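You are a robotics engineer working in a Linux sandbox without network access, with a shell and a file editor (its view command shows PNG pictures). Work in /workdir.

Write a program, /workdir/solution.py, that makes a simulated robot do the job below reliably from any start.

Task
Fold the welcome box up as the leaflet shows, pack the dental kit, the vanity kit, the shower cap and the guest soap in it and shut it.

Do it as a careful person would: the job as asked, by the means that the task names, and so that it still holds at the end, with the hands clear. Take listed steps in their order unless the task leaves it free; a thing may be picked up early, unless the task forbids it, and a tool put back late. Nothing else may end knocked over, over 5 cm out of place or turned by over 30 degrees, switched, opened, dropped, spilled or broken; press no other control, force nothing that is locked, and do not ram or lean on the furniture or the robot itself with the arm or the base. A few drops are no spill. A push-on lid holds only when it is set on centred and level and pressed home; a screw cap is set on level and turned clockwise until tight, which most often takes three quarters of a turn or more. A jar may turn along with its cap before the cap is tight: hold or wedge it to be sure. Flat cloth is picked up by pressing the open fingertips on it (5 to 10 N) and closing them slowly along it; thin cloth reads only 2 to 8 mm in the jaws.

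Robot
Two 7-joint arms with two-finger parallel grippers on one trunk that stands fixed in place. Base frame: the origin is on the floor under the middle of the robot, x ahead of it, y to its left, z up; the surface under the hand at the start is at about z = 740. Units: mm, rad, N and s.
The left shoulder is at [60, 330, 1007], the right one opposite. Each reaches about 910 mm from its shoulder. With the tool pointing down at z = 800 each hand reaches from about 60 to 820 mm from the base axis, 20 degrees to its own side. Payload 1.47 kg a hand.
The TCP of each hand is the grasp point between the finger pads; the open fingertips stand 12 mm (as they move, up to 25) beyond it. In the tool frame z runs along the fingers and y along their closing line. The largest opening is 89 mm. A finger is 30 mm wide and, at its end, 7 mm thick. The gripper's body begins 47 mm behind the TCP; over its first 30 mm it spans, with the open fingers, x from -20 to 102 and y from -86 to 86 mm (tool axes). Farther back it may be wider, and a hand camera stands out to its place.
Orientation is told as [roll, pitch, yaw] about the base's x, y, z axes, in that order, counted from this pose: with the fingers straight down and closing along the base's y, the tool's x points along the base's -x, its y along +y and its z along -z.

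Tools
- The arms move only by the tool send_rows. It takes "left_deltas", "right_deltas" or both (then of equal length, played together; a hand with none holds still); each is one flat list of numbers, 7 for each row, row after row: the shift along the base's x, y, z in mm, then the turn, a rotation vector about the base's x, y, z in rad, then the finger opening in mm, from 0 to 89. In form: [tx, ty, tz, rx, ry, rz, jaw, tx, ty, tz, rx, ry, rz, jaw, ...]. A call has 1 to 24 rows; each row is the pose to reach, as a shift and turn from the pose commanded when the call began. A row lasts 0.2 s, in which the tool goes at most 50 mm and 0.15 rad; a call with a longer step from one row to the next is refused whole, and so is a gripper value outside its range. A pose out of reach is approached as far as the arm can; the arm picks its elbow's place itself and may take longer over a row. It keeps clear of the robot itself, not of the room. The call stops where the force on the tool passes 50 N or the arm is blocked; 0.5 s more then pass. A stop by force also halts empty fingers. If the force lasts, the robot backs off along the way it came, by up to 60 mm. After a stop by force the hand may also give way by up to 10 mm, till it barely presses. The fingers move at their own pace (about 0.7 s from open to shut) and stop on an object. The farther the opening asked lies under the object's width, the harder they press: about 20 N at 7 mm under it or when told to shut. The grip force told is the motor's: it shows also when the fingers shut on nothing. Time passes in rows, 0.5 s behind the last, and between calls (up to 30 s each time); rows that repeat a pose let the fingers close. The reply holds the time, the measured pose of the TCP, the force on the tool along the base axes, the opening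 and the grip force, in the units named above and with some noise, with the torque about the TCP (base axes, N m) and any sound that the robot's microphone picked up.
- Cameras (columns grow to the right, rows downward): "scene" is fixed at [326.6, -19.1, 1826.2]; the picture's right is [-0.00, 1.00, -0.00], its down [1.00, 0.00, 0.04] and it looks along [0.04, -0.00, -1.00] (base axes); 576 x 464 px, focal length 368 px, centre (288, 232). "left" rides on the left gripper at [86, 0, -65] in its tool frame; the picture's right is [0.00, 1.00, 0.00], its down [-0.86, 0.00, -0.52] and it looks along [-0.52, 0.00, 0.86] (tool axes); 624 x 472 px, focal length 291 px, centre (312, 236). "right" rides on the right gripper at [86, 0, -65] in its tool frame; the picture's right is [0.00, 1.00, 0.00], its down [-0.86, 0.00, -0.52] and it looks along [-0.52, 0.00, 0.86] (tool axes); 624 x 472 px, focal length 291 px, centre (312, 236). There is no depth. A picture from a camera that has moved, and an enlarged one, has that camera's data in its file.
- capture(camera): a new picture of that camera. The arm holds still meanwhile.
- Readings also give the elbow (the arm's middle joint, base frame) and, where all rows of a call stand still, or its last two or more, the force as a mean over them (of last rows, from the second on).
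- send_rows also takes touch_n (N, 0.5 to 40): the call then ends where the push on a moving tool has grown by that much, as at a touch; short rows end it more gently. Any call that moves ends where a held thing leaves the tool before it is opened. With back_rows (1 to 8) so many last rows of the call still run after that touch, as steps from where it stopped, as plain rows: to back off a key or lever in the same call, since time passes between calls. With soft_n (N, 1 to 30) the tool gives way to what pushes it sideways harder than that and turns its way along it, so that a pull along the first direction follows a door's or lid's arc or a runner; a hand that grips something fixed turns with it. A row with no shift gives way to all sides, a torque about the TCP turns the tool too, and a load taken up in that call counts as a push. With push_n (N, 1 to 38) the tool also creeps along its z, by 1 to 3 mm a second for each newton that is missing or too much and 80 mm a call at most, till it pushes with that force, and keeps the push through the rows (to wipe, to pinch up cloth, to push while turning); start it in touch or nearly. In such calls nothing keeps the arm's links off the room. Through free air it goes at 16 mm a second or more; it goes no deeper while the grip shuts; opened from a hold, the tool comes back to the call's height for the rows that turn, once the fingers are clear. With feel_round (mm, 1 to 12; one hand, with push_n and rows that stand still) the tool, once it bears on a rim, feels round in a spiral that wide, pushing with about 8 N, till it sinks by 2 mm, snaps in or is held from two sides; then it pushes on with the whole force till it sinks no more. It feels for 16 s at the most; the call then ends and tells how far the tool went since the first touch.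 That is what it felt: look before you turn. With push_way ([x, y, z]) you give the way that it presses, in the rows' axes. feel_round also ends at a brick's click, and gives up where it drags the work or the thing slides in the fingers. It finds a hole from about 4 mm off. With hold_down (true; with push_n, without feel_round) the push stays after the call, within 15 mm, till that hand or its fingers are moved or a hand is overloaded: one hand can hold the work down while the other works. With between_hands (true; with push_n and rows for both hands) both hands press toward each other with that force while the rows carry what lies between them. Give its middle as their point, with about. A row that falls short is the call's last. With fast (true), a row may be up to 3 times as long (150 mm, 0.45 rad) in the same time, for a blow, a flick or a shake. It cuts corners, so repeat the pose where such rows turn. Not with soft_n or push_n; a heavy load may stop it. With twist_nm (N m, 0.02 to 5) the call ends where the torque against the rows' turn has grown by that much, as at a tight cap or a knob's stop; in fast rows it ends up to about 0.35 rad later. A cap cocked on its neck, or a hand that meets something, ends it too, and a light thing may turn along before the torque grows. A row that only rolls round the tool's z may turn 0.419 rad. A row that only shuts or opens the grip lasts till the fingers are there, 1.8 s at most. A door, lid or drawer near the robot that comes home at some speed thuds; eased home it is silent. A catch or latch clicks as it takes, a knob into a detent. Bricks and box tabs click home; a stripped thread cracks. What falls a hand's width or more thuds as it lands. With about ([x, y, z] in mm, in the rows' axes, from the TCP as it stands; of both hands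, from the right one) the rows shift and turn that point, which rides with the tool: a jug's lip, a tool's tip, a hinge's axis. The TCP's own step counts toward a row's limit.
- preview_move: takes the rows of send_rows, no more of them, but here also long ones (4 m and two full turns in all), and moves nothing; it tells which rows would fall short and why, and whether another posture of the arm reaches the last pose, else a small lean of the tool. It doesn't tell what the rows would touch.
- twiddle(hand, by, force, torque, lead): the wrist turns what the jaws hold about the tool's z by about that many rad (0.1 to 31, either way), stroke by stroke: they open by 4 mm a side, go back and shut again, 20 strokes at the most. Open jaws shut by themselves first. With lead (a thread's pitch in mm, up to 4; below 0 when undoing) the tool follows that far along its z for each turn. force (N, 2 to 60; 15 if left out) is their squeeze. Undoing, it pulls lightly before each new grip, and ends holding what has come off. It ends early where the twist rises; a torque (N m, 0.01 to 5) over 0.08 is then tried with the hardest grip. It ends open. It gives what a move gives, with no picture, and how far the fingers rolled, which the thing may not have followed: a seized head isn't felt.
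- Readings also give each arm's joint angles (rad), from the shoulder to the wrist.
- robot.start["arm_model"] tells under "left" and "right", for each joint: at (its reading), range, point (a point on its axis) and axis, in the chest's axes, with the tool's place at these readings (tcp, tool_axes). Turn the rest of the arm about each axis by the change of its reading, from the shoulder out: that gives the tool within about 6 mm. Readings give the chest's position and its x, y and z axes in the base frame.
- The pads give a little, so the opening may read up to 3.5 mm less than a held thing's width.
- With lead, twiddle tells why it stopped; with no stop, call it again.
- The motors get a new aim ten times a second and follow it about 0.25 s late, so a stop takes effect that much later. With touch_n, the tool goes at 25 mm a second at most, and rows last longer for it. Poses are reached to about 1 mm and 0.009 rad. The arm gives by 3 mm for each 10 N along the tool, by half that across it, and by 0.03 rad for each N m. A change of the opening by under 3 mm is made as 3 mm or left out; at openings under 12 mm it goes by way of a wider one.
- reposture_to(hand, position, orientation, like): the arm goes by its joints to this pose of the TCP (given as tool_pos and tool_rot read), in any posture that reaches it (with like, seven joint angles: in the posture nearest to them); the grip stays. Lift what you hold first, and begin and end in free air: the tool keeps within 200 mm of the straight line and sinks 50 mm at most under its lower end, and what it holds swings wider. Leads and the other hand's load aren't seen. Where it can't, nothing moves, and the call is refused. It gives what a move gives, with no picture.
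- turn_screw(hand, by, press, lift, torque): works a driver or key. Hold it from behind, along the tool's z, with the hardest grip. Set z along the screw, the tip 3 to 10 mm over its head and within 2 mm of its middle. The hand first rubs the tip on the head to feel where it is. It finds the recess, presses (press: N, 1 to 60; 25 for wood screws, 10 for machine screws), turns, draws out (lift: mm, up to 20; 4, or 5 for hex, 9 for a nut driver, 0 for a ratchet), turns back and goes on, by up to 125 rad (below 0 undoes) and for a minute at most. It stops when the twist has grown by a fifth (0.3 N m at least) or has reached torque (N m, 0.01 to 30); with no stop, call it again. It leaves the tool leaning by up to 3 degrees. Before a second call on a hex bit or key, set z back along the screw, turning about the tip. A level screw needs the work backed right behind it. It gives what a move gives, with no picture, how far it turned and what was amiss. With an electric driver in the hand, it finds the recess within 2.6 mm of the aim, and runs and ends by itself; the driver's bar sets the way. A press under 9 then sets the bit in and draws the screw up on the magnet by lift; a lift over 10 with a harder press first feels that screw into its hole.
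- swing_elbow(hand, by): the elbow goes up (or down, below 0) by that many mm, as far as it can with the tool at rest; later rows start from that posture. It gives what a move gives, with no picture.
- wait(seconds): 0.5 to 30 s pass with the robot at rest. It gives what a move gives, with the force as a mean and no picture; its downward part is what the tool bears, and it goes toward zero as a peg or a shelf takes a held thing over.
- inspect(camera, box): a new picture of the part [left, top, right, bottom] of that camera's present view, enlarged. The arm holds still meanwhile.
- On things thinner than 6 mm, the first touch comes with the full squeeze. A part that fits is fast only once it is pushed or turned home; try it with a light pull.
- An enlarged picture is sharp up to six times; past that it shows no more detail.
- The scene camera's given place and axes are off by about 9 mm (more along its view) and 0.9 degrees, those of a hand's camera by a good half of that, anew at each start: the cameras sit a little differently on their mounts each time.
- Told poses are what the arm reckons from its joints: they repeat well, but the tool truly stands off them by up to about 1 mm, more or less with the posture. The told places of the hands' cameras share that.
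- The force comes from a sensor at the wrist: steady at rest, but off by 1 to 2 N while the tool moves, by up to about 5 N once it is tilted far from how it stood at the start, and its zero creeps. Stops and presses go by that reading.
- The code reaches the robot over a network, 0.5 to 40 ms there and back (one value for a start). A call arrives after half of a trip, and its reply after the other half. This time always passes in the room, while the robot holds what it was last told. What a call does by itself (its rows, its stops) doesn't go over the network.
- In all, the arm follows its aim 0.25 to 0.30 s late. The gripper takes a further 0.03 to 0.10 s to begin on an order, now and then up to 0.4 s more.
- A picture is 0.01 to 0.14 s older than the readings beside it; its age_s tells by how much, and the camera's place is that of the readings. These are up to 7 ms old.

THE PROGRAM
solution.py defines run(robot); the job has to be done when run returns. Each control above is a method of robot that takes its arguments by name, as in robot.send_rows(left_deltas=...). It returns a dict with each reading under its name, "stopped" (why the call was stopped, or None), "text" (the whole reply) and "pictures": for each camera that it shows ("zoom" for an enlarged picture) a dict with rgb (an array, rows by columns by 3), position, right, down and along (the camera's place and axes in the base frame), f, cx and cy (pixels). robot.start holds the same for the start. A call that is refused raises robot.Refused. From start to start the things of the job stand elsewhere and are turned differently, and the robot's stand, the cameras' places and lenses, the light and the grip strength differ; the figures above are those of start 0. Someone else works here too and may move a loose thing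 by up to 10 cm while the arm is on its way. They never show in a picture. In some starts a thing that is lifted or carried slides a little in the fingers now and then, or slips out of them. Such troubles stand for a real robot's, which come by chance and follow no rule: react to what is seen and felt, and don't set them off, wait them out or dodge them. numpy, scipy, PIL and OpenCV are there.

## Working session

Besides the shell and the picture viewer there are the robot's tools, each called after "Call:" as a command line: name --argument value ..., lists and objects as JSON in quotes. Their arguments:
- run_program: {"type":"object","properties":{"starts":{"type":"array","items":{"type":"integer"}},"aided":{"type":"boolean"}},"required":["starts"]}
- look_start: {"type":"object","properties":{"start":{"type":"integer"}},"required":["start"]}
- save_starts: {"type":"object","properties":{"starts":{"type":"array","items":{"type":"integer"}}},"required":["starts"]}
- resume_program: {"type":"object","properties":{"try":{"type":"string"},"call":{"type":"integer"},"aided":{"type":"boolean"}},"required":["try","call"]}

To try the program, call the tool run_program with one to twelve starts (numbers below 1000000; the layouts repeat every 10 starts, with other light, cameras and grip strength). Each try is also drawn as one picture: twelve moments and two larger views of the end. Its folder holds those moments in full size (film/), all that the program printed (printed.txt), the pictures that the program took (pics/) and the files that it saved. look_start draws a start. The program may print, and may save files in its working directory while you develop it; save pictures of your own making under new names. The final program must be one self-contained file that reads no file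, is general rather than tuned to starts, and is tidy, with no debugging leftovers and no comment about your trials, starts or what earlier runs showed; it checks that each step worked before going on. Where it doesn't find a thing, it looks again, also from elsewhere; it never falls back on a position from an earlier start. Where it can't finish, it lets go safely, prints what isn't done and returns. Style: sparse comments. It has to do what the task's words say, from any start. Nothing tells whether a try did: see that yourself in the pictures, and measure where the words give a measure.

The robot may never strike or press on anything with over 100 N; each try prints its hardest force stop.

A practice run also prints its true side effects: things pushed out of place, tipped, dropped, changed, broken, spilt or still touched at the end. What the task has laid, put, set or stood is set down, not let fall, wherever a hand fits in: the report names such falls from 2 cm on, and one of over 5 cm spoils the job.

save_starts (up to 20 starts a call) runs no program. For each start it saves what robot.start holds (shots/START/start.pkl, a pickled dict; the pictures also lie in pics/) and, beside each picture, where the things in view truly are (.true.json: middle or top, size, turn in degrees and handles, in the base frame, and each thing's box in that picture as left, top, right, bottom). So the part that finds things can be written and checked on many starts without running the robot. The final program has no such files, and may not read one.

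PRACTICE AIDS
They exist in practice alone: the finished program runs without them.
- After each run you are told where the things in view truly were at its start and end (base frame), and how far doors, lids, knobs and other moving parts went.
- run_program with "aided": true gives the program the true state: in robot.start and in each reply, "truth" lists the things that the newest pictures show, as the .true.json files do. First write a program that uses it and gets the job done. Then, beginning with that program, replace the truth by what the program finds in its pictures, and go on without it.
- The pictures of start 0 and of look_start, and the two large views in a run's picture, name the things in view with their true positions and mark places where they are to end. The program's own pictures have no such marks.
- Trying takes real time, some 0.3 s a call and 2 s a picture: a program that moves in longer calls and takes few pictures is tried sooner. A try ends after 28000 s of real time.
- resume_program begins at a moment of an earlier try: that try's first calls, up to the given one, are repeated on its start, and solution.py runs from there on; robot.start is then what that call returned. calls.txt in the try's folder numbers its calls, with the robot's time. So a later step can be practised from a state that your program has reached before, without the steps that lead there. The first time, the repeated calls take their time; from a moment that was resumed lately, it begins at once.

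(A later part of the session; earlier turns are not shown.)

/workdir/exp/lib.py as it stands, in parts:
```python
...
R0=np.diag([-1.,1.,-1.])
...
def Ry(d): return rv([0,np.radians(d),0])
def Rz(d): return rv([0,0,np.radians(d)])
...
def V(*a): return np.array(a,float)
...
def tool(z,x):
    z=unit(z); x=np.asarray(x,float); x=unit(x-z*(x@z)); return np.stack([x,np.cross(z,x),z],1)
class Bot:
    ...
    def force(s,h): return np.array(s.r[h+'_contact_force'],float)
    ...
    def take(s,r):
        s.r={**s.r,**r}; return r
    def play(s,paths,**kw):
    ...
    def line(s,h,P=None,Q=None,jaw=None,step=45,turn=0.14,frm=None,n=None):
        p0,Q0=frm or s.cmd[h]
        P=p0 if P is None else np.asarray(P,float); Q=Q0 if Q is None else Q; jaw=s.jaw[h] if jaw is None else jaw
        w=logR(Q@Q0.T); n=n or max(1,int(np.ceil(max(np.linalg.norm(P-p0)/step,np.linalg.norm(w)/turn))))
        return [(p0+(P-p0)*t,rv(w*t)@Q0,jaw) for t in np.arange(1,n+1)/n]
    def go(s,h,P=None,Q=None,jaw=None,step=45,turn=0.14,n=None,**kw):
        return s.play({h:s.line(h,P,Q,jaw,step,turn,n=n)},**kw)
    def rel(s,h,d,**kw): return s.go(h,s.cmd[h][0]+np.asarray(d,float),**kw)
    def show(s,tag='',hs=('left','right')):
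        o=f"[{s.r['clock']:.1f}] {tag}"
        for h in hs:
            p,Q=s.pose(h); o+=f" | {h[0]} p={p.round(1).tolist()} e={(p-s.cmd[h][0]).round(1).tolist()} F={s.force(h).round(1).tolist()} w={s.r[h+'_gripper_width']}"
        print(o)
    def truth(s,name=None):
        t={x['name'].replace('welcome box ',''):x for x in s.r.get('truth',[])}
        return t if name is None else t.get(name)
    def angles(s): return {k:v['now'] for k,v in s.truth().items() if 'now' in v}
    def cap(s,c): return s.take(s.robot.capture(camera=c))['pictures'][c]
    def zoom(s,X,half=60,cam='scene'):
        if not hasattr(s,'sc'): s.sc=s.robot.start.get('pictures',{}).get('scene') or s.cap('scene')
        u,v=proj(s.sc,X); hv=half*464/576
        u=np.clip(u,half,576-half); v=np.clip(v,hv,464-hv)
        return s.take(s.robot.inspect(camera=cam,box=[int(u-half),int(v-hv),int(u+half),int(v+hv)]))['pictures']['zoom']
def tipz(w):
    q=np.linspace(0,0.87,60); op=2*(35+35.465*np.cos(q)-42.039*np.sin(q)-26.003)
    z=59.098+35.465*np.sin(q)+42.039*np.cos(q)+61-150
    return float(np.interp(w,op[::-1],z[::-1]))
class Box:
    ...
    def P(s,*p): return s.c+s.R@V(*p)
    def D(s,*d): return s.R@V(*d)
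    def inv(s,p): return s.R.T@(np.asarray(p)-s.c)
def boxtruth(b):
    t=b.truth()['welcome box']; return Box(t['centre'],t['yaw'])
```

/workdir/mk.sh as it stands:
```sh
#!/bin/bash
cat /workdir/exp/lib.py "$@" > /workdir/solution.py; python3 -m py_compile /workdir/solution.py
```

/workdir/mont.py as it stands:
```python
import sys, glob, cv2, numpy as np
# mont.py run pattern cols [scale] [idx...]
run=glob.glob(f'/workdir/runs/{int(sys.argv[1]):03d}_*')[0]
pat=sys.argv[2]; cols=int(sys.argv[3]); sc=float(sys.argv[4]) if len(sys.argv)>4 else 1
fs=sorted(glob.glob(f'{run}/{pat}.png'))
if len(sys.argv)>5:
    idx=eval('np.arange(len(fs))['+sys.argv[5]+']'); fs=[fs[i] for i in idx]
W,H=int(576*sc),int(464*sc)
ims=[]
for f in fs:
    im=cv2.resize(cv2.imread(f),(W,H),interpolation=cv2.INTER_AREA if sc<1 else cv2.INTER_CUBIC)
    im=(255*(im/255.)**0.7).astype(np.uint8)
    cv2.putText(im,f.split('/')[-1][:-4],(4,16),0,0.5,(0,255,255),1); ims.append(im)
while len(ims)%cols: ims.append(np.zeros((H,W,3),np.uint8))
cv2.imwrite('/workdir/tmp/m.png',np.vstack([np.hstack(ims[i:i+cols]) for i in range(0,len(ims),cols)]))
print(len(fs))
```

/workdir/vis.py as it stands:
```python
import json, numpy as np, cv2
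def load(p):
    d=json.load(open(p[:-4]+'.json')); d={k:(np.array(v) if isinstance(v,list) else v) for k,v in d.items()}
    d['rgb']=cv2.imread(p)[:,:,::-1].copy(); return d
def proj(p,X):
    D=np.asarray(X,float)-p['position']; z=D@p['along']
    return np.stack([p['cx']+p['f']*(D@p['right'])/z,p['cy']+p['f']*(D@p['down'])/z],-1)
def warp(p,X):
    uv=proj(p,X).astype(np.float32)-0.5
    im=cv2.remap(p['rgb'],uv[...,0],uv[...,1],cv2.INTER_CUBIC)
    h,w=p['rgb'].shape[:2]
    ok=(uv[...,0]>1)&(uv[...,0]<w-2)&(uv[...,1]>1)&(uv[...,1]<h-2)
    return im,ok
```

Call:
resume_program --try "008_start0" --call 15 --aided true

```text
start 0: the program ran to its end; ended at 58 s after 18 calls; force stops 0; side effects: amenity is still touched; amenity right side is still touched; picture: runs/009_start0/film.png
truly, at the start (base frame, mm): welcome box middle [432.0, -39.0, 741.0], turned -81.0 degrees; dental kit middle [541.0, -299.0, 749.0], turned 64.0 degrees; welcome box inside top [433.0, -39.0, 742.0], turned -81.0 degrees; vanity kit middle [386.0, -393.0, 749.0], turned -180.0 degrees; shower cap middle [618.0, 246.0, 749.0], turned 68.0 degrees; guest soap middle [347.0, 252.0, 749.0], turned 49.0 degrees; welcome box left side middle [414.0, 82.0, 741.0], turned to 0.0 degrees (shut 90.0, open 0.0); welcome box left back ear middle [508.0, 95.0, 741.0], turned to 0.0 degrees (shut 90.0, open 0.0); welcome box right side middle [450.0, -160.0, 741.0], turned to 0.0 degrees (shut 90.0, open 0.0); welcome box right front ear middle [354.0, -174.0, 741.0], turned to -0.0 degrees (shut 90.0, open 0.0); welcome box left front ear middle [318.0, 67.0, 741.0], turned to -0.0 degrees (shut 90.0, open 0.0); welcome box right back ear middle [544.0,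 -146.0, 741.0], turned to 0.0 degrees (shut 90.0, open 0.0); welcome box left lid wing middle [604.0, 100.0, 741.0], turned to 0.0 degrees (shut 90.0, open 0.0); welcome box back wall middle [526.0, -25.0, 741.0], turned to -0.0 degrees (shut 90.0, open 0.0); welcome box front wall middle [337.0, -53.0, 741.0], turned to -0.0 degrees (shut 90.0, open 0.0); welcome box wall top middle [309.0, -58.0, 741.0], turned to -0.0 degrees (shut 90.0, open 0.0)
truly, at the end (base frame, mm): welcome box middle [434.0, -40.0, 741.0], turned -81.0 degrees; dental kit middle [541.0, -299.0, 749.0], turned 64.0 degrees; welcome box inside top [436.0, -40.0, 742.0], turned -81.0 degrees; vanity kit middle [386.0, -393.0, 749.0], turned -180.0 degrees; shower cap middle [618.0, 246.0, 749.0], turned 68.0 degrees; welcome box right side middle [449.0, -138.0, 767.0], turned to 84.0 degrees (shut 90.0, open 0.0); welcome box left side middle [416.0, 81.0, 741.0], turned to 0.0 degrees (shut 90.0, open 0.0); welcome box right back ear middle [542.0, -137.0, 765.0], turned to -28.1 degrees (shut 90.0, open 0.0); welcome box right front ear middle [359.0, -165.0, 765.0], turned to -28.0 degrees (shut 90.0, open 0.0); welcome box front wall middle [340.0, -54.0, 741.0], turned to 0.0 degrees (shut 90.0, open 0.0); welcome box back wall middle [529.0, -26.0, 741.0], turned to 0.0 degrees (shut 90.0, open 0.0); welcome box left front ear middle [321.0, 66.0, 741.0], turned to -0.0 degrees (shut 90.0, open 0.0); welcome box left back ear middle [510.0, 94.0, 741.0], turned to 0.0 degrees (shut 90.0, open 0.0); welcome box wall top middle [312.0, -59.0, 741.0], turned to -0.0 degrees (shut 90.0, open 0.0); welcome box inner wall middle [284.0, -63.0, 741.0], turned to -0.0 degrees (shut 90.0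, open 0.0); welcome box lid middle [620.0, -12.0, 741.0], turned to -0.0 degrees (shut 90.0, open 0.0)
truly, parts that move: welcome box left side turns from 90 (shut) to 0 (open) degrees: 0 at the start, 0 to 0 on the way, 0 at the end; welcome box left back ear turns from 90 (shut) to 0 (open) degrees: 0 at the start, 0 to 0 on the way, 0 at the end; welcome box right side turns from 90 (shut) to 0 (open) degrees: 0 at the start, 0 to 157.5 on the way, 84 at the end; welcome box right front ear turns from 90 (shut) to 0 (open) degrees: -0 at the start, -52 to -0 on the way, -28 at the end; welcome box left front ear turns from 90 (shut) to 0 (open) degrees: -0 at the start, -0 to -0 on the way, -0 at the end; welcome box right back ear turns from 90 (shut) to 0 (open) degrees: 0 at the start, -51.9 to 0 on the way, -28.1 at the end; welcome box left lid wing turns from 90 (shut) to 0 (open) degrees: 0 at the start, 0 to 0 on the way, 0 at the end; welcome box back wall turns from 90 (shut) to 0 (open) degrees: -0 at the start, -0 to -0 on the way, 0 at the end
[23.2] arc 70 [67.4, 0.0, 0.0] | r p=[454.1, -172.0, 795.3] e=[0.2, -0.1, -0.2] F=[-0.1, -1.3, -1.6] w=0.0
[0.54, -1.27, -1.2]
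[24.8]   back [23.5, 0.0, 0.0] | r p=[458.6, -199.1, 767.6] e=[0.6, -1.1, 0.1] F=[-0.6, -1.8, 0.3] w=0.0
[27.5] arc 90 [86.6, 0.0, 0.0] | r p=[451.8, -156.3, 801.1] e=[0.5, -0.7, 0.4] F=[0.7, -1.3, -1.0] w=0.0
[0.63, -1.37, -0.63]
[29.1]   back [42.5, 0.0, 0.0] | r p=[457.5, -191.1, 780.2] e=[0.6, -0.4, -0.7] F=[0.4, 0.0, 0.0] w=0.0
[31.8] arc 110 [107.2, 0.0, 0.0] | r p=[449.3, -139.1, 800.8] e=[0.6, -0.1, 0.4] F=[0.1, -1.4, -0.1] w=0.0
[0.55, -1.42, -0.19]
[33.4]   back [58.5, 0.0, 0.0] | r p=[455.3, -179.5, 791.2] e=[0.2, -0.1, 0.2] F=[0.0, -0.1, -0.6] w=0.0
[36.9] arc 130 [127.8, 0.0, 0.0] | r p=[447.0, -124.1, 794.7] e=[0.7, -0.3, -0.2] F=[0.5, -1.1, 0.7] w=0.0
[0.17, -1.03, 0.81]
[38.5]   back [78.1, 0.0, 0.0] | r p=[453.4, -163.6, 798.6] e=[0.8, 0.3, -0.2] F=[0.1, -0.1, -0.5] w=0.0
[41.2] arc 150 [145.9, -15.6, -15.5] | r p=[445.6, -112.7, 786.2] e=[1.2, -1.0, 1.2] F=[-0.6, -3.4, 4.1] w=0.0
[-1.77, -4.25, 5.36]
[42.8]   back [98.1, -2.5, -2.4] | r p=[450.3, -147.3, 800.7] e=[0.3, -0.1, -0.5] F=[-0.1, -0.3, 0.2] w=0.0
[45.5] arc 165 [157.5, -52.0, -51.9] | r p=[445.3, -107.0, 779.5] e=[1.9, -1.5, 4.0] F=[-1.5, -5.2, 9.4] w=0.0
[-3.51, -8.79, 15.15]
[47.1]   back [113.7, -28.1, -28.1] | r p=[448.5, -134.5, 798.7] e=[0.5, 0.5, -0.8] F=[0.0, -0.4, 0.2] w=0.0
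off [84.5, -28.1, -28.1]
[84.0, -28.0, -28.1]
```

```bash
cd /workdir; cat > exp/e3.py <<'E'
def run(robot):
    b=Bot(robot); B=boxtruth(b)
    A=lambda: [v for k,v in sorted(b.angles().items(),reverse=True) if k.startswith('right')]
    def pose(c,lean):
        Q=B.R@Ry(lean)@Rz(90)@R0
        return (B.P(*c)-Q@V(0,7,24.5),Q,0)
    def arc(a,r=44):
        t=np.radians(a); return pose(V(96+r*np.cos(t)+np.sin(t),0,1+r*np.sin(t)-np.cos(t)),45)
    b.go('right',*pose(V(160,0,14),45)); 
    b.go('right',*arc(17),step=10)
    for top,hold in ((70,0),(93,0),(93,0),(93,10),(115,0),(139,0),(139,0),(139,10)):
        b.play({'right':[arc(t) for t in np.linspace(17,top,int((top-17)/14)+2)[1:]]+[arc(top)]*3})
        print(f'arc {top} {A()}',b.r.get('right_mean force'))
        if hold: b.take(robot.wait(seconds=hold)); print('  held',A(),b.r.get('right_mean force'))
        b.play({'right':[arc(t) for t in np.linspace(top,17,7)[1:]]}); print(f'  back {A()}')
    b.take(robot.wait(seconds=10)); print(A())
    b.zoom(B.P(100,0,0),60)
E
./mk.sh exp/e3.py
```

```text
(no output)
```

Call:
resume_program --try "008_start0" --call 15 --aided true

```text
start 0: the program ran to its end; ended at 87 s after 23 calls; force stops 0; side effects: amenity is still touched; picture: runs/010_start0/film.png
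truly, at the start (base frame, mm): welcome box middle [432.0, -39.0, 741.0], turned -81.0 degrees; dental kit middle [541.0, -299.0, 749.0], turned 64.0 degrees; welcome box inside top [433.0, -39.0, 742.0], turned -81.0 degrees; vanity kit middle [386.0, -393.0, 749.0], turned -180.0 degrees; shower cap middle [618.0, 246.0, 749.0], turned 68.0 degrees; guest soap middle [347.0, 252.0, 749.0], turned 49.0 degrees; welcome box left side middle [414.0, 82.0, 741.0], turned to 0.0 degrees (shut 90.0, open 0.0); welcome box left back ear middle [508.0, 95.0, 741.0], turned to 0.0 degrees (shut 90.0, open 0.0); welcome box right side middle [450.0, -160.0, 741.0], turned to 0.0 degrees (shut 90.0, open 0.0); welcome box right front ear middle [354.0, -174.0, 741.0], turned to -0.0 degrees (shut 90.0, open 0.0); welcome box left front ear middle [318.0, 67.0, 741.0], turned to -0.0 degrees (shut 90.0, open 0.0); welcome box right back ear middle [544.0, -146.0, 741.0], turned to 0.0 degrees (shut 90.0, open 0.0); welcome box left lid wing middle [604.0, 100.0, 741.0], turned to 0.0 degrees (shut 90.0, open 0.0); welcome box back wall middle [526.0, -25.0, 741.0], turned to -0.0 degrees (shut 90.0, open 0.0); welcome box front wall middle [337.0, -53.0, 741.0], turned to -0.0 degrees (shut 90.0, open 0.0); welcome box wall top middle [309.0, -58.0, 741.0], turned to -0.0 degrees (shut 90.0, open 0.0)
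truly, at the end (base frame, mm): welcome box middle [435.0, -40.0, 741.0], turned -82.0 degrees; dental kit middle [541.0, -299.0, 749.0], turned 64.0 degrees; welcome box inside top [436.0, -40.0, 742.0], turned -82.0 degrees; vanity kit middle [386.0, -393.0, 749.0], turned -180.0 degrees; shower cap middle [618.0, 246.0, 749.0], turned 68.0 degrees; guest soap middle [347.0, 252.0, 749.0], turned 49.0 degrees; welcome box right side middle [449.0, -139.0, 767.0], turned to 82.3 degrees (shut 90.0, open 0.0); welcome box left side middle [417.0, 80.0, 741.0], turned to 0.0 degrees (shut 90.0, open 0.0); welcome box front wall middle [340.0, -55.0, 741.0], turned to 0.0 degrees (shut 90.0, open 0.0); welcome box back wall middle [529.0, -26.0, 741.0], turned to 0.0 degrees (shut 90.0, open 0.0); welcome box right back ear middle [543.0, -125.0, 766.0], turned to -1.2 degrees (shut 90.0, open 0.0); welcome box right front ear middle [354.0, -154.0, 766.0], turned to -1.1 degrees (shut 90.0, open 0.0); welcome box left front ear middle [321.0, 66.0, 741.0], turned to -0.0 degrees (shut 90.0, open 0.0); welcome box left back ear middle [511.0, 94.0, 741.0], turned to 0.0 degrees (shut 90.0, open 0.0); welcome box wall top middle [312.0, -59.0, 741.0], turned to -0.0 degrees (shut 90.0, open 0.0); welcome box inner wall middle [284.0, -63.0, 741.0], turned to -0.0 degrees (shut 90.0, open 0.0)
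truly, parts that move: welcome box left side turns from 90 (shut) to 0 (open) degrees: 0 at the start, 0 to 0 on the way, 0 at the end; welcome box left back ear turns from 90 (shut) to 0 (open) degrees: 0 at the start, 0 to 0 on the way, 0 at the end; welcome box right side turns from 90 (shut) to 0 (open) degrees: 0 at the start, 0 to 138.6 on the way, 82.3 at the end; welcome box right front ear turns from 90 (shut) to 0 (open) degrees: -0 at the start, -2.5 to -0 on the way, -1.1 at the end; welcome box left front ear turns from 90 (shut) to 0 (open) degrees: -0 at the start, -0 to -0 on the way, -0 at the end; welcome box right back ear turns from 90 (shut) to 0 (open) degrees: 0 at the start, -2.4 to 0 on the way, -1.2 at the end; welcome box left lid wing turns from 90 (shut) to 0 (open) degrees: 0 at the start, 0 to 0 on the way, 0 at the end; welcome box back wall turns from 90 (shut) to 0 (open) degrees: -0 at the start, -0 to -0 on the way, 0 at the end
arc 70 [66.7, 0.0, 0.0] [0.73, -1.5, -0.76]
  back [21.5, 0.0, 0.0]
arc 93 [89.4, 0.0, 0.0] [0.77, -1.49, -0.36]
  back [23.3, 0.0, 0.0]
arc 93 [89.7, 0.0, 0.0] [0.87, -1.11, -0.33]
  back [46.8, 0.0, 0.0]
arc 93 [89.1, 0.0, 0.0] [0.28, -1.21, -0.45]
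  held [89.1, 0.0, 0.0] [0.17, -1.27, -0.58]
  back [49.1, 0.0, 0.0]
arc 115 [112.3, 0.0, 0.0] [0.5, -0.95, 0.69]
  back [57.2, 0.0, 0.0]
arc 139 [138.4, -2.0, -1.9] [0.26, -1.45, 2.48]
  back [71.1, -1.2, -1.2]
arc 139 [138.2, -1.8, -1.8] [-0.55, -2.15, 1.09]
  back [74.9, -1.3, -1.3]
arc 139 [138.5, -2.1, -2.1] [0.13, -1.92, 1.36]
  held [138.6, -2.5, -2.4] [0.58, -2.56, 1.08]
  back [82.3, -1.2, -1.2]
[82.3, -1.1, -1.2]
```

```bash
cd /workdir; python3 - <<'E'
from vis import *
import pickle
ims=[]
S=0.33
for i in range(10):
    Y,X=np.meshgrid(np.arange(750,-750,-1/S),np.arange(1250,100,-1/S))
    W=np.stack([X,Y,0*X+740],-1)
    out=np.zeros(W.shape,np.uint8)
    for k in (i+10,i):
        s=pickle.load(open(f'shots/{k}/start.pkl','rb'))
        im,ok=warp(s['pictures']['scene'],W); 
        if k==i: ok&=~((im.min(-1)>190)&(out.max(-1)>0))
        out[ok]=im[ok]
    out=(255*(out/255.)**0.7).astype(np.uint8)
    for x in range(200,1250,100):
        v=int((1250-x)*S); cv2.line(out,(0,v),(out.shape[1],v),(255,255,0),1) if x%200==0 else None; cv2.putText(out,str(x),(0,v),0,0.35,(255,0,0))
    for y in range(-600,700,200):
        u=int((750-y)*S); cv2.line(out,(u,0),(u,out.shape[0]),(255,255,0),1); cv2.putText(out,str(y),(u,10),0,0.35,(255,0,0))
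    ims.append(out)
ims+=[ims[0]*0]*2
cv2.imwrite('tmp/m.png',np.vstack([np.hstack(ims[j*3:j*3+3]) for j in range(4)])[:,:,::-1])
E
MUJOCO_GL=osmesa python3 -c "
import mujoco
m=mujoco.MjModel.from_xml_string('<mujoco><worldbody><light pos=\"0 0 1\"/><geom size=\".1\"/></worldbody></mujoco>'); d=mujoco.MjData(m); r=mujoco.Renderer(m); mujoco.mj_forward(m,d); r.update_scene(d); print(r.render().mean())" 2>&1 | tail -1
```

```text
AttributeError: 'NoneType' object has no attribute 'glGetError'
```

View /workdir/tmp/m.png

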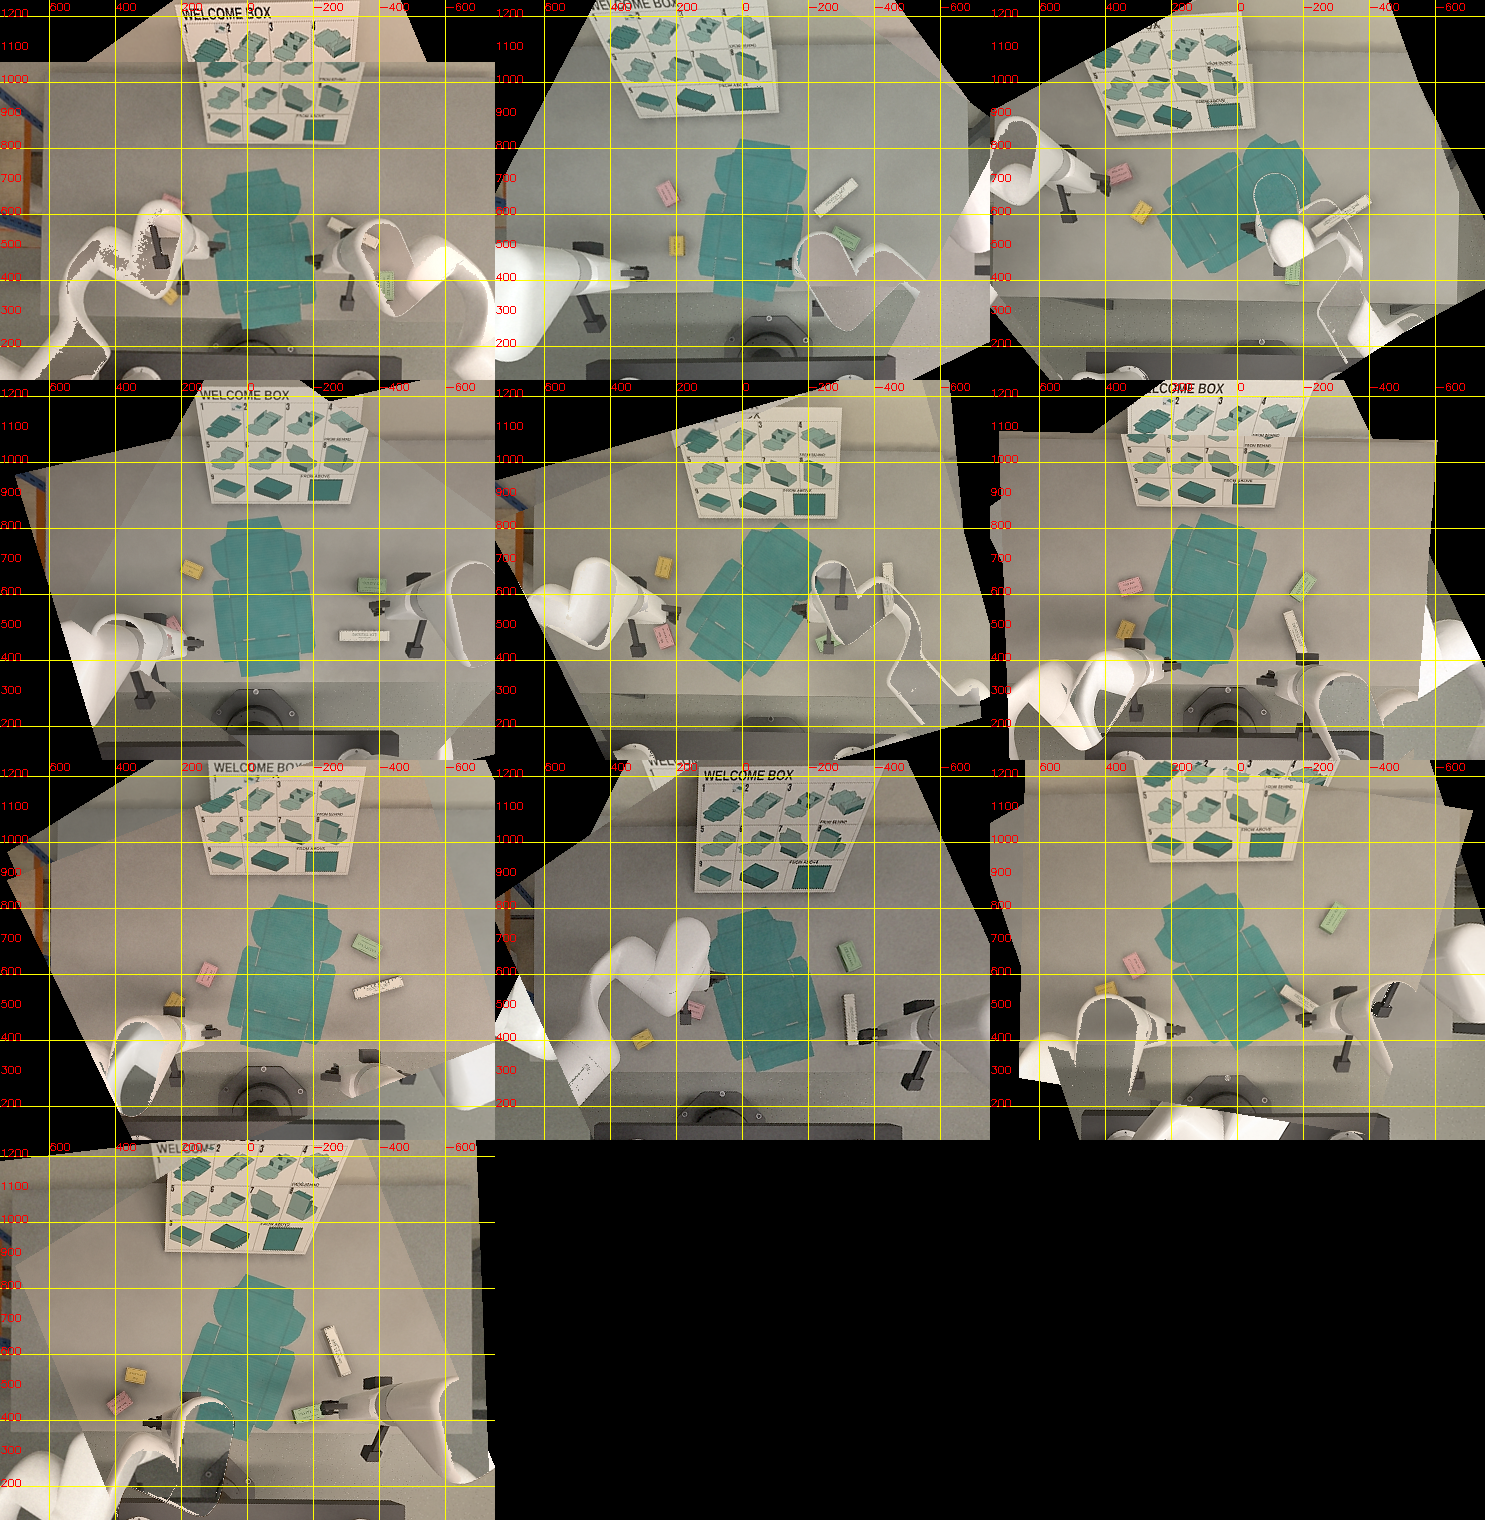

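```bash
cd /workdir
cat > kin.py <<'E'
import pickle, numpy as np
from scipy.spatial.transform import Rotation as Rot
S=pickle.load(open('/workdir/shots/0/start.pkl','rb')); M=S['arm_model']; CH=np.array([0,0,1007.])
def rot(a,t):
    K=np.array([[0,-a[2],a[1]],[a[2],0,-a[0]],[-a[1],a[0],0]]); return np.eye(3)+np.sin(t)*K+(1-np.cos(t))*K@K
def fk(h,q):
    m=M[h]; R=np.eye(3); t=np.zeros(3); P=[];A=[]
    for i in range(7):
        a=np.array(m['axis'][i]); a/=np.linalg.norm(a); p=np.array(m['point'][i])
        P.append(R@p+t+CH); A.append(R@a)
        Ri=rot(a,q[i]-m['at'][i]); t=t+R@(p-Ri@p); R=R@Ri
    return R@np.array(m['tcp'])+t+CH, R@np.array(m['tool_axes']).T, np.array(P), np.array(A)
def ik(h,p,Q,q0=None,it=150):
    m=M[h]; rg=np.array(m['range']); q=np.array(m['at'] if q0 is None else q0,float); mid=rg.mean(1); half=(rg[:,1]-rg[:,0])/2
    for k in range(it):
        x,R,P,A=fk(h,q); e=np.r_[(p-x)/300,Rot.from_matrix(Q@R.T).as_rotvec()]
        J=np.r_[np.cross(A,x-P).T/300,A.T]
        Ji=J.T@np.linalg.inv(J@J.T+1e-4*np.eye(6)); u=(q-mid)/half
        dq=Ji@e+(np.eye(7)-Ji@J)@(-0.3*u**7)*(k<it-30)
        n=np.abs(dq).max(); q=np.clip(q+dq*min(1,0.15/max(n,1e-9)),rg[:,0]+.02,rg[:,1]-.02)
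        if n<1e-4: break
    x,R,P,A=fk(h,q)
    return q,np.linalg.norm(p-x),np.linalg.norm(Rot.from_matrix(Q@R.T).as_rotvec())
E
cat > exp/prim.py <<'E'
SGN={'right':1,'left':-1}; OTHER={'right':'left','left':'right'}
TZ=740.
def boxfit(b):
    t=b.truth(); m={'welcome box':(0,0),'left side':(-96,0),'right side':(96,0),'front wall':(0,-69.5),'back wall':(0,69.5)}
    A=[];W=[]
    for k,v in m.items():
        if k in t: A.append(v); W.append(t[k].get('pivot',t[k]['centre'])[:2])
    if len(A)<3: return boxtruth(b)
    A=np.array(A,float);W=np.array(W); a=A-A.mean(0); w=W-W.mean(0)
    yaw=np.degrees(np.arctan2((a[:,0]*w[:,1]-a[:,1]*w[:,0]).sum(),(a*w).sum()))
    return Box(W.mean(0)-Rz(yaw)[:2,:2]@A.mean(0),yaw)
def ang(b,*keys):
    a=b.angles(); short=lambda k:''.join(w[0] for w in k.split()).upper()
    return ' '.join(f"{short(k)}={v:.0f}" for k,v in sorted(a.items()) if (not keys or any(s in k for s in keys)))
def at(B,p,z,x,off,jaw):
    Q=B.R@tool(z,x); return (B.P(*p)-Q@V(*off),Q,jaw)
def hover(pose,dz): return (pose[0]+V(0,0,dz),pose[1],pose[2])
def travel(b,goals,z=900):
    paths={}
    for h,(P,Q,j) in goals.items():
        p0,Q0=b.cmd[h]; zz=max(z,P[2])
        path=b.line(h,V(p0[0],p0[1],max(zz,p0[2])),jaw=b.jaw[h]) if p0[2]<zz-1 else []
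        path+=b.line(h,V(P[0],P[1],zz),Q,j,frm=path[-1][:2] if path else None)
        if zz>P[2]+1: path+=b.line(h,P,Q,j,frm=path[-1][:2])
        paths[h]=path
    r=b.play(paths)
    for k in r:
        if 'reach' in k: print('REACH',k,r[k])
    return r
def press(b,h,n):
    b.rel(h,[0,0,-15],touch_n=3)
    z=b.pose(h)[0][2]
    b.rel(h,[0,0,-0.3*n],n=2)
    return z
def drag(b,B,G,h='right'):
    pose=lambda B:at(B,(0,0,2),(0,0,-1),(0,-1,0),(0,0,tipz(89)),89)
    travel(b,{h:hover(pose(B),8)}); press(b,h,10)
    P,Q,_=pose(G); P[2]=b.cmd[h][0][2]
    b.go(h,P,Q,step=20,turn=0.06); b.show('dragged',[h])
    b.rel(h,[0,0,20])
def hold_pose(B,h,X=55,Y=0,lean=8):
    s=SGN[h]; l=np.radians(lean)
    return at(B,(s*X,Y,2),(-s*np.sin(l),0,-np.cos(l)),(0,-1,0),(0,0,24.3),0)
def side_pose(B,h,X,Z):
    s=SGN[h]
    return at(B,(s*(X+7),0,Z),(0,0,-1),(0,-1,0),(0,0,24.3),0)
def fold_side(b,B,h,top=141,hold=8):
    o=OTHER[h]; s=SGN[h]
    travel(b,{o:hover(hold_pose(B,o),8),h:hover(side_pose(B,h,156,0),8)},z=860)
    press(b,o,25); b.show('hold',[o])
    B=boxfit(b)
    b.rel(h,[0,0,-15],touch_n=2); dz=b.pose(h)[0][2]-24.3-TZ+0.3
    X=146.
    for i in range(4):
        b.go(h,*side_pose(B,h,X,dz),n=3); f=s*b.force(h)@B.D(1,0,0); b.show(f'edge {X:.1f} {f:.1f}',[h])
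        if f>5.5: break
        X-=min(2.5,(7.5-f)/2.5)
    hinge=X+3-52
    def arc(a,r=49): t=np.radians(a); return side_pose(B,h,hinge+r*np.cos(t),dz+52*np.sin(t))
    b.play({h:[arc(a) for a in np.arange(5,31,5)]}); b.show(ang(b,h),[h])
    b.play({h:[arc(a) for a in np.arange(35,66,5)]}); b.show(ang(b,h),[h])
    def push(a,r=42): t=np.radians(a); return side_pose(B,h,96+r*np.cos(t)+np.sin(t),1+r*np.sin(t)-np.cos(t))
    b.play({h:[side_pose(B,h,108,46),side_pose(B,h,102,44)]+[push(a) for a in np.linspace(90,top,7)]}); b.show(ang(b,h),[h])
    b.take(b.robot.wait(seconds=hold))
    b.play({h:[push(a) for a in np.linspace(top,90,4)[1:]]+[side_pose(B,h,112,45),side_pose(B,h,125,60)]}); b.show('rest '+ang(b,h),[h])
    return B
def ear_pose(B,h,e,a,r,jaw,Z=28):
    s=SGN[h]; t=np.radians(a)
    d=V(-np.sin(t),np.cos(t)); n=V(np.cos(t),np.sin(t))
    c=V(96,67.5)+r*d+n*(1+abs(n[0])*5+abs(n[1])*13)
    return c,n
def fold_ear(b,B,h,e,top=165,hold=1.0):
    s=SGN[h]
    def pose(X,Y,jaw,Z=30): return at(B,(s*(X+jaw/2),e*Y,Z),(0,0,-1),(0,-1,0),(0,0,tipz(jaw)),jaw)
    def sweep(a,jaw,r=36):
        t=np.radians(a); d=V(-np.sin(t),np.cos(t)); n=V(np.cos(t),np.sin(t))
        c=V(96,67.5)+r*d+n*(1+abs(n[0])*5+abs(n[1])*15)
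        return c
    W=70
    travel(b,{h:pose(125,106,W)},z=830)
    path=[pose(sweep(a,W)[0]+5,sweep(a,W)[1],W) for a in range(0,136,15)]
    b.play({h:path}); b.show(ang(b,h),[h])
    Y=67.5-28
    w=2+43*np.sin(np.radians(180-top))+1
    b.play({h:[pose(97-45,Y+6,55),pose(97-35,Y+2,40),pose(97-25,Y,28),pose(97-w,Y,w),pose(97-w,Y,w)]}); b.show(ang(b,h),[h])
    b.take(b.robot.wait(seconds=hold))
    b.play({h:[pose(97-30,Y,40),pose(97-45,Y+5,W),pose(97-45,Y+5,W,45),pose(97-45,Y+5,W,65)]}); b.show('rest '+ang(b,h),[h])
E
cat > exp/e4.py <<'E'
def run(robot):
    b=Bot(robot); B=boxfit(b)
    b.go('left',[400,300,950])
    drag(b,B,Box((425,0),-90)); B=boxfit(b); print(B.c,B.yaw)
    B=fold_side(b,B,'right'); print(B.c,B.yaw)
    b.rel('left',[0,0,30])
    B=fold_side(b,B,'left'); B=boxfit(b); print(B.c,B.yaw)
    fold_ear(b,B,'left',-1)
    fold_ear(b,B,'left',1)
    b.zoom(B.P(0,0,0),70)
    b.cap('left'); b.cap('right')
E
./mk.sh exp/prim.py exp/e4.py
```

```text
(no output)
```

Call:
run_program --starts '[0]' --aided true

```text
start 0: the program ran to its end; ended at 82 s after 46 calls; force stops 0; side effects: amenity is still touched; picture: runs/011_start0/film.png
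truly, at the start (base frame, mm): welcome box middle [432.0, -39.0, 741.0], turned -81.0 degrees; dental kit middle [541.0, -299.0, 749.0], turned 64.0 degrees; welcome box inside top [433.0, -39.0, 742.0], turned -81.0 degrees; vanity kit middle [386.0, -393.0, 749.0], turned -180.0 degrees; shower cap middle [618.0, 246.0, 749.0], turned 68.0 degrees; guest soap middle [347.0, 252.0, 749.0], turned 49.0 degrees; welcome box left side middle [414.0, 82.0, 741.0], turned to 0.0 degrees (shut 90.0, open 0.0); welcome box left back ear middle [508.0, 95.0, 741.0], turned to 0.0 degrees (shut 90.0, open 0.0); welcome box right side middle [450.0, -160.0, 741.0], turned to 0.0 degrees (shut 90.0, open 0.0); welcome box right front ear middle [354.0, -174.0, 741.0], turned to -0.0 degrees (shut 90.0, open 0.0); welcome box left front ear middle [318.0, 67.0, 741.0], turned to -0.0 degrees (shut 90.0, open 0.0); welcome box right back ear middle [544.0, -146.0, 741.0], turned to 0.0 degrees (shut 90.0, open 0.0); welcome box left lid wing middle [604.0, 100.0, 741.0], turned to 0.0 degrees (shut 90.0, open 0.0); welcome box back wall middle [526.0, -25.0, 741.0], turned to -0.0 degrees (shut 90.0, open 0.0); welcome box front wall middle [337.0, -53.0, 741.0], turned to -0.0 degrees (shut 90.0, open 0.0); welcome box wall top middle [309.0, -58.0, 741.0], turned to -0.0 degrees (shut 90.0, open 0.0)
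truly, at the end (base frame, mm): welcome box middle [431.0, -5.0, 741.0], turned -86.0 degrees; dental kit middle [541.0, -299.0, 749.0], turned 64.0 degrees; welcome box inside top [432.0, -4.0, 742.0], turned -86.0 degrees; vanity kit middle [386.0, -393.0, 749.0], turned -180.0 degrees; shower cap middle [618.0, 246.0, 749.0], turned 68.0 degrees; guest soap middle [347.0, 252.0, 749.0], turned 49.0 degrees; welcome box right side middle [439.0, -126.0, 742.0], turned to 1.1 degrees (shut 90.0, open 0.0); welcome box left side middle [423.0, 117.0, 741.0], turned to 0.0 degrees (shut 90.0, open 0.0); welcome box left back ear middle [518.0, 123.0, 741.0], turned to 0.0 degrees (shut 90.0, open 0.0); welcome box right back ear middle [533.0, -120.0, 742.0], turned to 0.0 degrees (shut 90.0, open 0.0); welcome box right front ear middle [342.0, -132.0, 742.0], turned to 0.0 degrees (shut 90.0, open 0.0); welcome box front wall middle [335.0, -11.0, 741.0], turned to 0.0 degrees (shut 90.0, open 0.0); welcome box back wall middle [526.0, 2.0, 741.0], turned to 0.0 degrees (shut 90.0, open 0.0); welcome box wall top middle [307.0, -13.0, 741.0], turned to -0.0 degrees (shut 90.0, open 0.0); welcome box left front ear middle [326.0, 111.0, 741.0], turned to 0.0 degrees (shut 90.0, open 0.0); welcome box inner wall middle [279.0, -14.0, 741.0], turned to -0.0 degrees (shut 90.0, open 0.0)
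truly, parts that move: welcome box left side turns from 90 (shut) to 0 (open) degrees: 0 at the start, 0 to 0 on the way, 0 at the end; welcome box left back ear turns from 90 (shut) to 0 (open) degrees: 0 at the start, 0 to 0 on the way, 0 at the end; welcome box right side turns from 90 (shut) to 0 (open) degrees: 0 at the start, 0 to 1.1 on the way, 1.1 at the end; welcome box right front ear turns from 90 (shut) to 0 (open) degrees: -0 at the start, -0 to -0 on the way, 0 at the end; welcome box left front ear turns from 90 (shut) to 0 (open) degrees: -0 at the start, -0 to -0 on the way, 0 at the end; welcome box right back ear turns from 90 (shut) to 0 (open) degrees: 0 at the start, 0 to 0 on the way, 0 at the end; welcome box left lid wing turns from 90 (shut) to 0 (open) degrees: 0 at the start, 0 to 0 on the way, 0 at the end; welcome box back wall turns from 90 (shut) to 0 (open) degrees: -0 at the start, -0 to -0 on the way, 0 at the end
the force on the tool changed by as muc
[15.6] edge 146.0 2.4 | r p=[439.4, -166.7, 764.3] e=[-0.5, -0.8, -0.2] F=[0.0, -2.4, 0.6] w=0.0
[16.7] edge 144.0 2.3 | r p=[439.4, -164.6, 764.5] e=[-0.3, -0.7, 0.0] F=[-0.1, -2.3, 0.4] w=0.0
[17.9] edge 141.9 2.2 | r p=[439.4, -162.3, 764.5] e=[-0.2, -0.5, 0.0] F=[0.1, -2.2, 0.2] w=0.0
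[19.0] edge 139.8 2.2 | r p=[439.4, -160.4, 764.4] e=[-0.1, -0.7, -0.1] F=[0.5, -2.2, -0.1] w=0.0
[20.8] RBE=0 RFE=0 RS=1 | r p=[439.0, -151.3, 790.6] e=[0.1, -0.3, 0.1] F=[0.0, 0.0, -0.1] w=0.0
[22.8] RBE=0 RFE=0 RS=1 | r p=[437.7, -129.2, 812.1] e=[0.2, 0.1, 0.5] F=[0.1, 0.0, -0.2] w=0.0
[25.1] RBE=0 RFE=0 RS=1 | r p=[434.8, -83.9, 792.6] e=[0.1, 0.1, 0.1] F=[0.0, 0.0, 0.0] w=0.0
[35.2] rest RBE=0 RFE=0 RS=1 | r p=[437.6, -145.8, 824.0] e=[-0.9, -0.9, -0.3] F=[0.1, 0.1, -0.3] w=0.0
[430.2 -13.2 740. ] -86.37954385540294
STOP stopped in row 1 (right hand): the force on the tool changed by as muc
[40.4] hold | r p=[434.6, -71.5, 765.9] e=[-0.1, 0.5, 6.7] F=[-5.1, -3.2, 15.2] w=0.0
STOP stopped in row 1 (left hand): the force on the tool changed by as much
[43.0] edge 146.0 0.3 | l p=[421.3, 148.6, 765.7] e=[0.9, 0.5, -0.4] F=[0.2, 0.3, 0.1] w=0.0
[44.9] edge 143.5 0.1 | l p=[421.2, 146.3, 766.5] e=[0.6, 0.7, 0.4] F=[1.2, 0.2, 2.0] w=0.0
[46.1] edge 141.0 2.2 | l p=[420.8, 145.2, 766.1] e=[0.1, 2.1, 0.0] F=[0.2, 2.2, 3.4] w=0.0
[47.2] edge 138.9 2.5 | l p=[420.7, 143.1, 766.3] e=[-0.2, 2.2, 0.2] F=[0.0, 2.5, 3.8] w=0.0
[49.0] LBE=0 LFE=0 LS=-0 | l p=[421.5, 133.2, 791.1] e=[0.1, 0.8, -1.0] F=[0.0, 0.2, -0.3] w=0.0
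[50.9] LBE=0 LFE=0 LS=-0 | l p=[423.7, 111.8, 812.1] e=[0.8, 1.1, -1.1] F=[0.5, 0.3, -0.2] w=0.0
[53.3] LBE=0 LFE=0 LS=-0 | l p=[426.0, 67.1, 791.3] e=[0.1, 0.9, -1.2] F=[0.6, 0.0, -0.3] w=0.0
[63.4] rest LBE=0 LFE=0 LS=-0 | l p=[422.3, 128.3, 822.9] e=[0.5, 1.2, -1.4] F=[0.4, 0.0, 0.7] w=0.0
[430.6  -4.6 740. ] -86.17152722795751
[67.6] LBE=0 LFE=0 LS=0 | l p=[371.6, 92.9, 787.1] e=[0.3, 1.4, -1.5] F=[0.2, -0.3, -0.2] w=70.5
[69.2] LBE=0 LFE=0 LS=-0 | l p=[385.3, 83.5, 794.6] e=[0.1, 1.0, -0.5] F=[0.0, -0.4, -0.2] w=13.9
[72.0] rest LBE=0 LFE=0 LS=-0 | l p=[380.1, 80.4, 823.1] e=[-0.3, 1.2, -0.5] F=[0.0, 0.7, 0.0] w=69.6
[77.9] LBE=0 LFE=0 LLW=0 LS=-0 | l p=[477.4, 99.0, 787.6] e=[0.8, 0.5, -1.0] F=[0.5, 0.2, -0.2] w=69.6
[79.5] LBE=0 LFE=0 LLW=0 LS=0 | l p=[465.2, 88.7, 794.6] e=[1.2, 0.9, -0.5] F=[0.3, 0.2, -0.2] w=13.9
[82.3] rest LBE=0 LFE=0 LS=0 | l p=[469.7, 86.1, 823.2] e=[0.5, 0.9, -0.4] F=[-0.1, 0.2, -0.5] w=70.5
```

```bash
cd /workdir; head -12 runs/011_start0/printed.txt; head -16 runs/011_start0/calls.txt | tr '\n' ';'; python3 mont.py 11 'film/*' 4 0.7
```

```text
STOP stopped in row 1 (right hand): the force on the tool changed by as muc
[8.1] dragged | r p=[426.3, -0.6, 753.8] e=[1.3, -0.6, 2.6] F=[-0.2, -2.8, 7.1] w=89.3
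[428.4 -11.6 740. ] -86.17152722795751
STOP stopped in row 1 (left hand): the force on the tool changed by as much
[13.2] hold | l p=[426.8, 44.8, 765.9] e=[1.4, -1.2, 6.5] F=[-2.7, 2.1, 13.5] w=0.0
STOP stopped in row 1 (right hand): the force on the tool changed by as muc
[15.6] edge 146.0 2.4 | r p=[439.4, -166.7, 764.3] e=[-0.5, -0.8, -0.2] F=[0.0, -2.4, 0.6] w=0.0
[16.7] edge 144.0 2.3 | r p=[439.4, -164.6, 764.5] e=[-0.3, -0.7, 0.0] F=[-0.1, -2.3, 0.4] w=0.0
[17.9] edge 141.9 2.2 | r p=[439.4, -162.3, 764.5] e=[-0.2, -0.5, 0.0] F=[0.1, -2.2, 0.2] w=0.0
[19.0] edge 139.8 2.2 | r p=[439.4, -160.4, 764.4] e=[-0.1, -0.7, -0.1] F=[0.5, -2.2, -0.1] w=0.0
[20.8] RBE=0 RFE=0 RS=1 | r p=[439.0, -151.3, 790.6] e=[0.1, -0.3, 0.1] F=[0.0, 0.0, -0.1] w=0.0
[22.8] RBE=0 RFE=0 RS=1 | r p=[437.7, -129.2, 812.1] e=[0.2, 0.1, 0.5] F=[0.1, 0.0, -0.2] w=0.0
1 2.2 s send_rows;2 4.7 s send_rows;3 5.9 s send_rows;4 6.9 s send_rows;5 8.1 s send_rows;6 8.8 s send_rows;7 11.1 s send_rows;8 12.2 s send_rows;9 13.2 s send_rows;10 14.4 s send_rows;11 15.6 s send_rows;12 16.7 s send_rows;13 17.9 s send_rows;14 19.0 s send_rows;15 20.8 s send_rows;16 22.8 s send_rows;12
```

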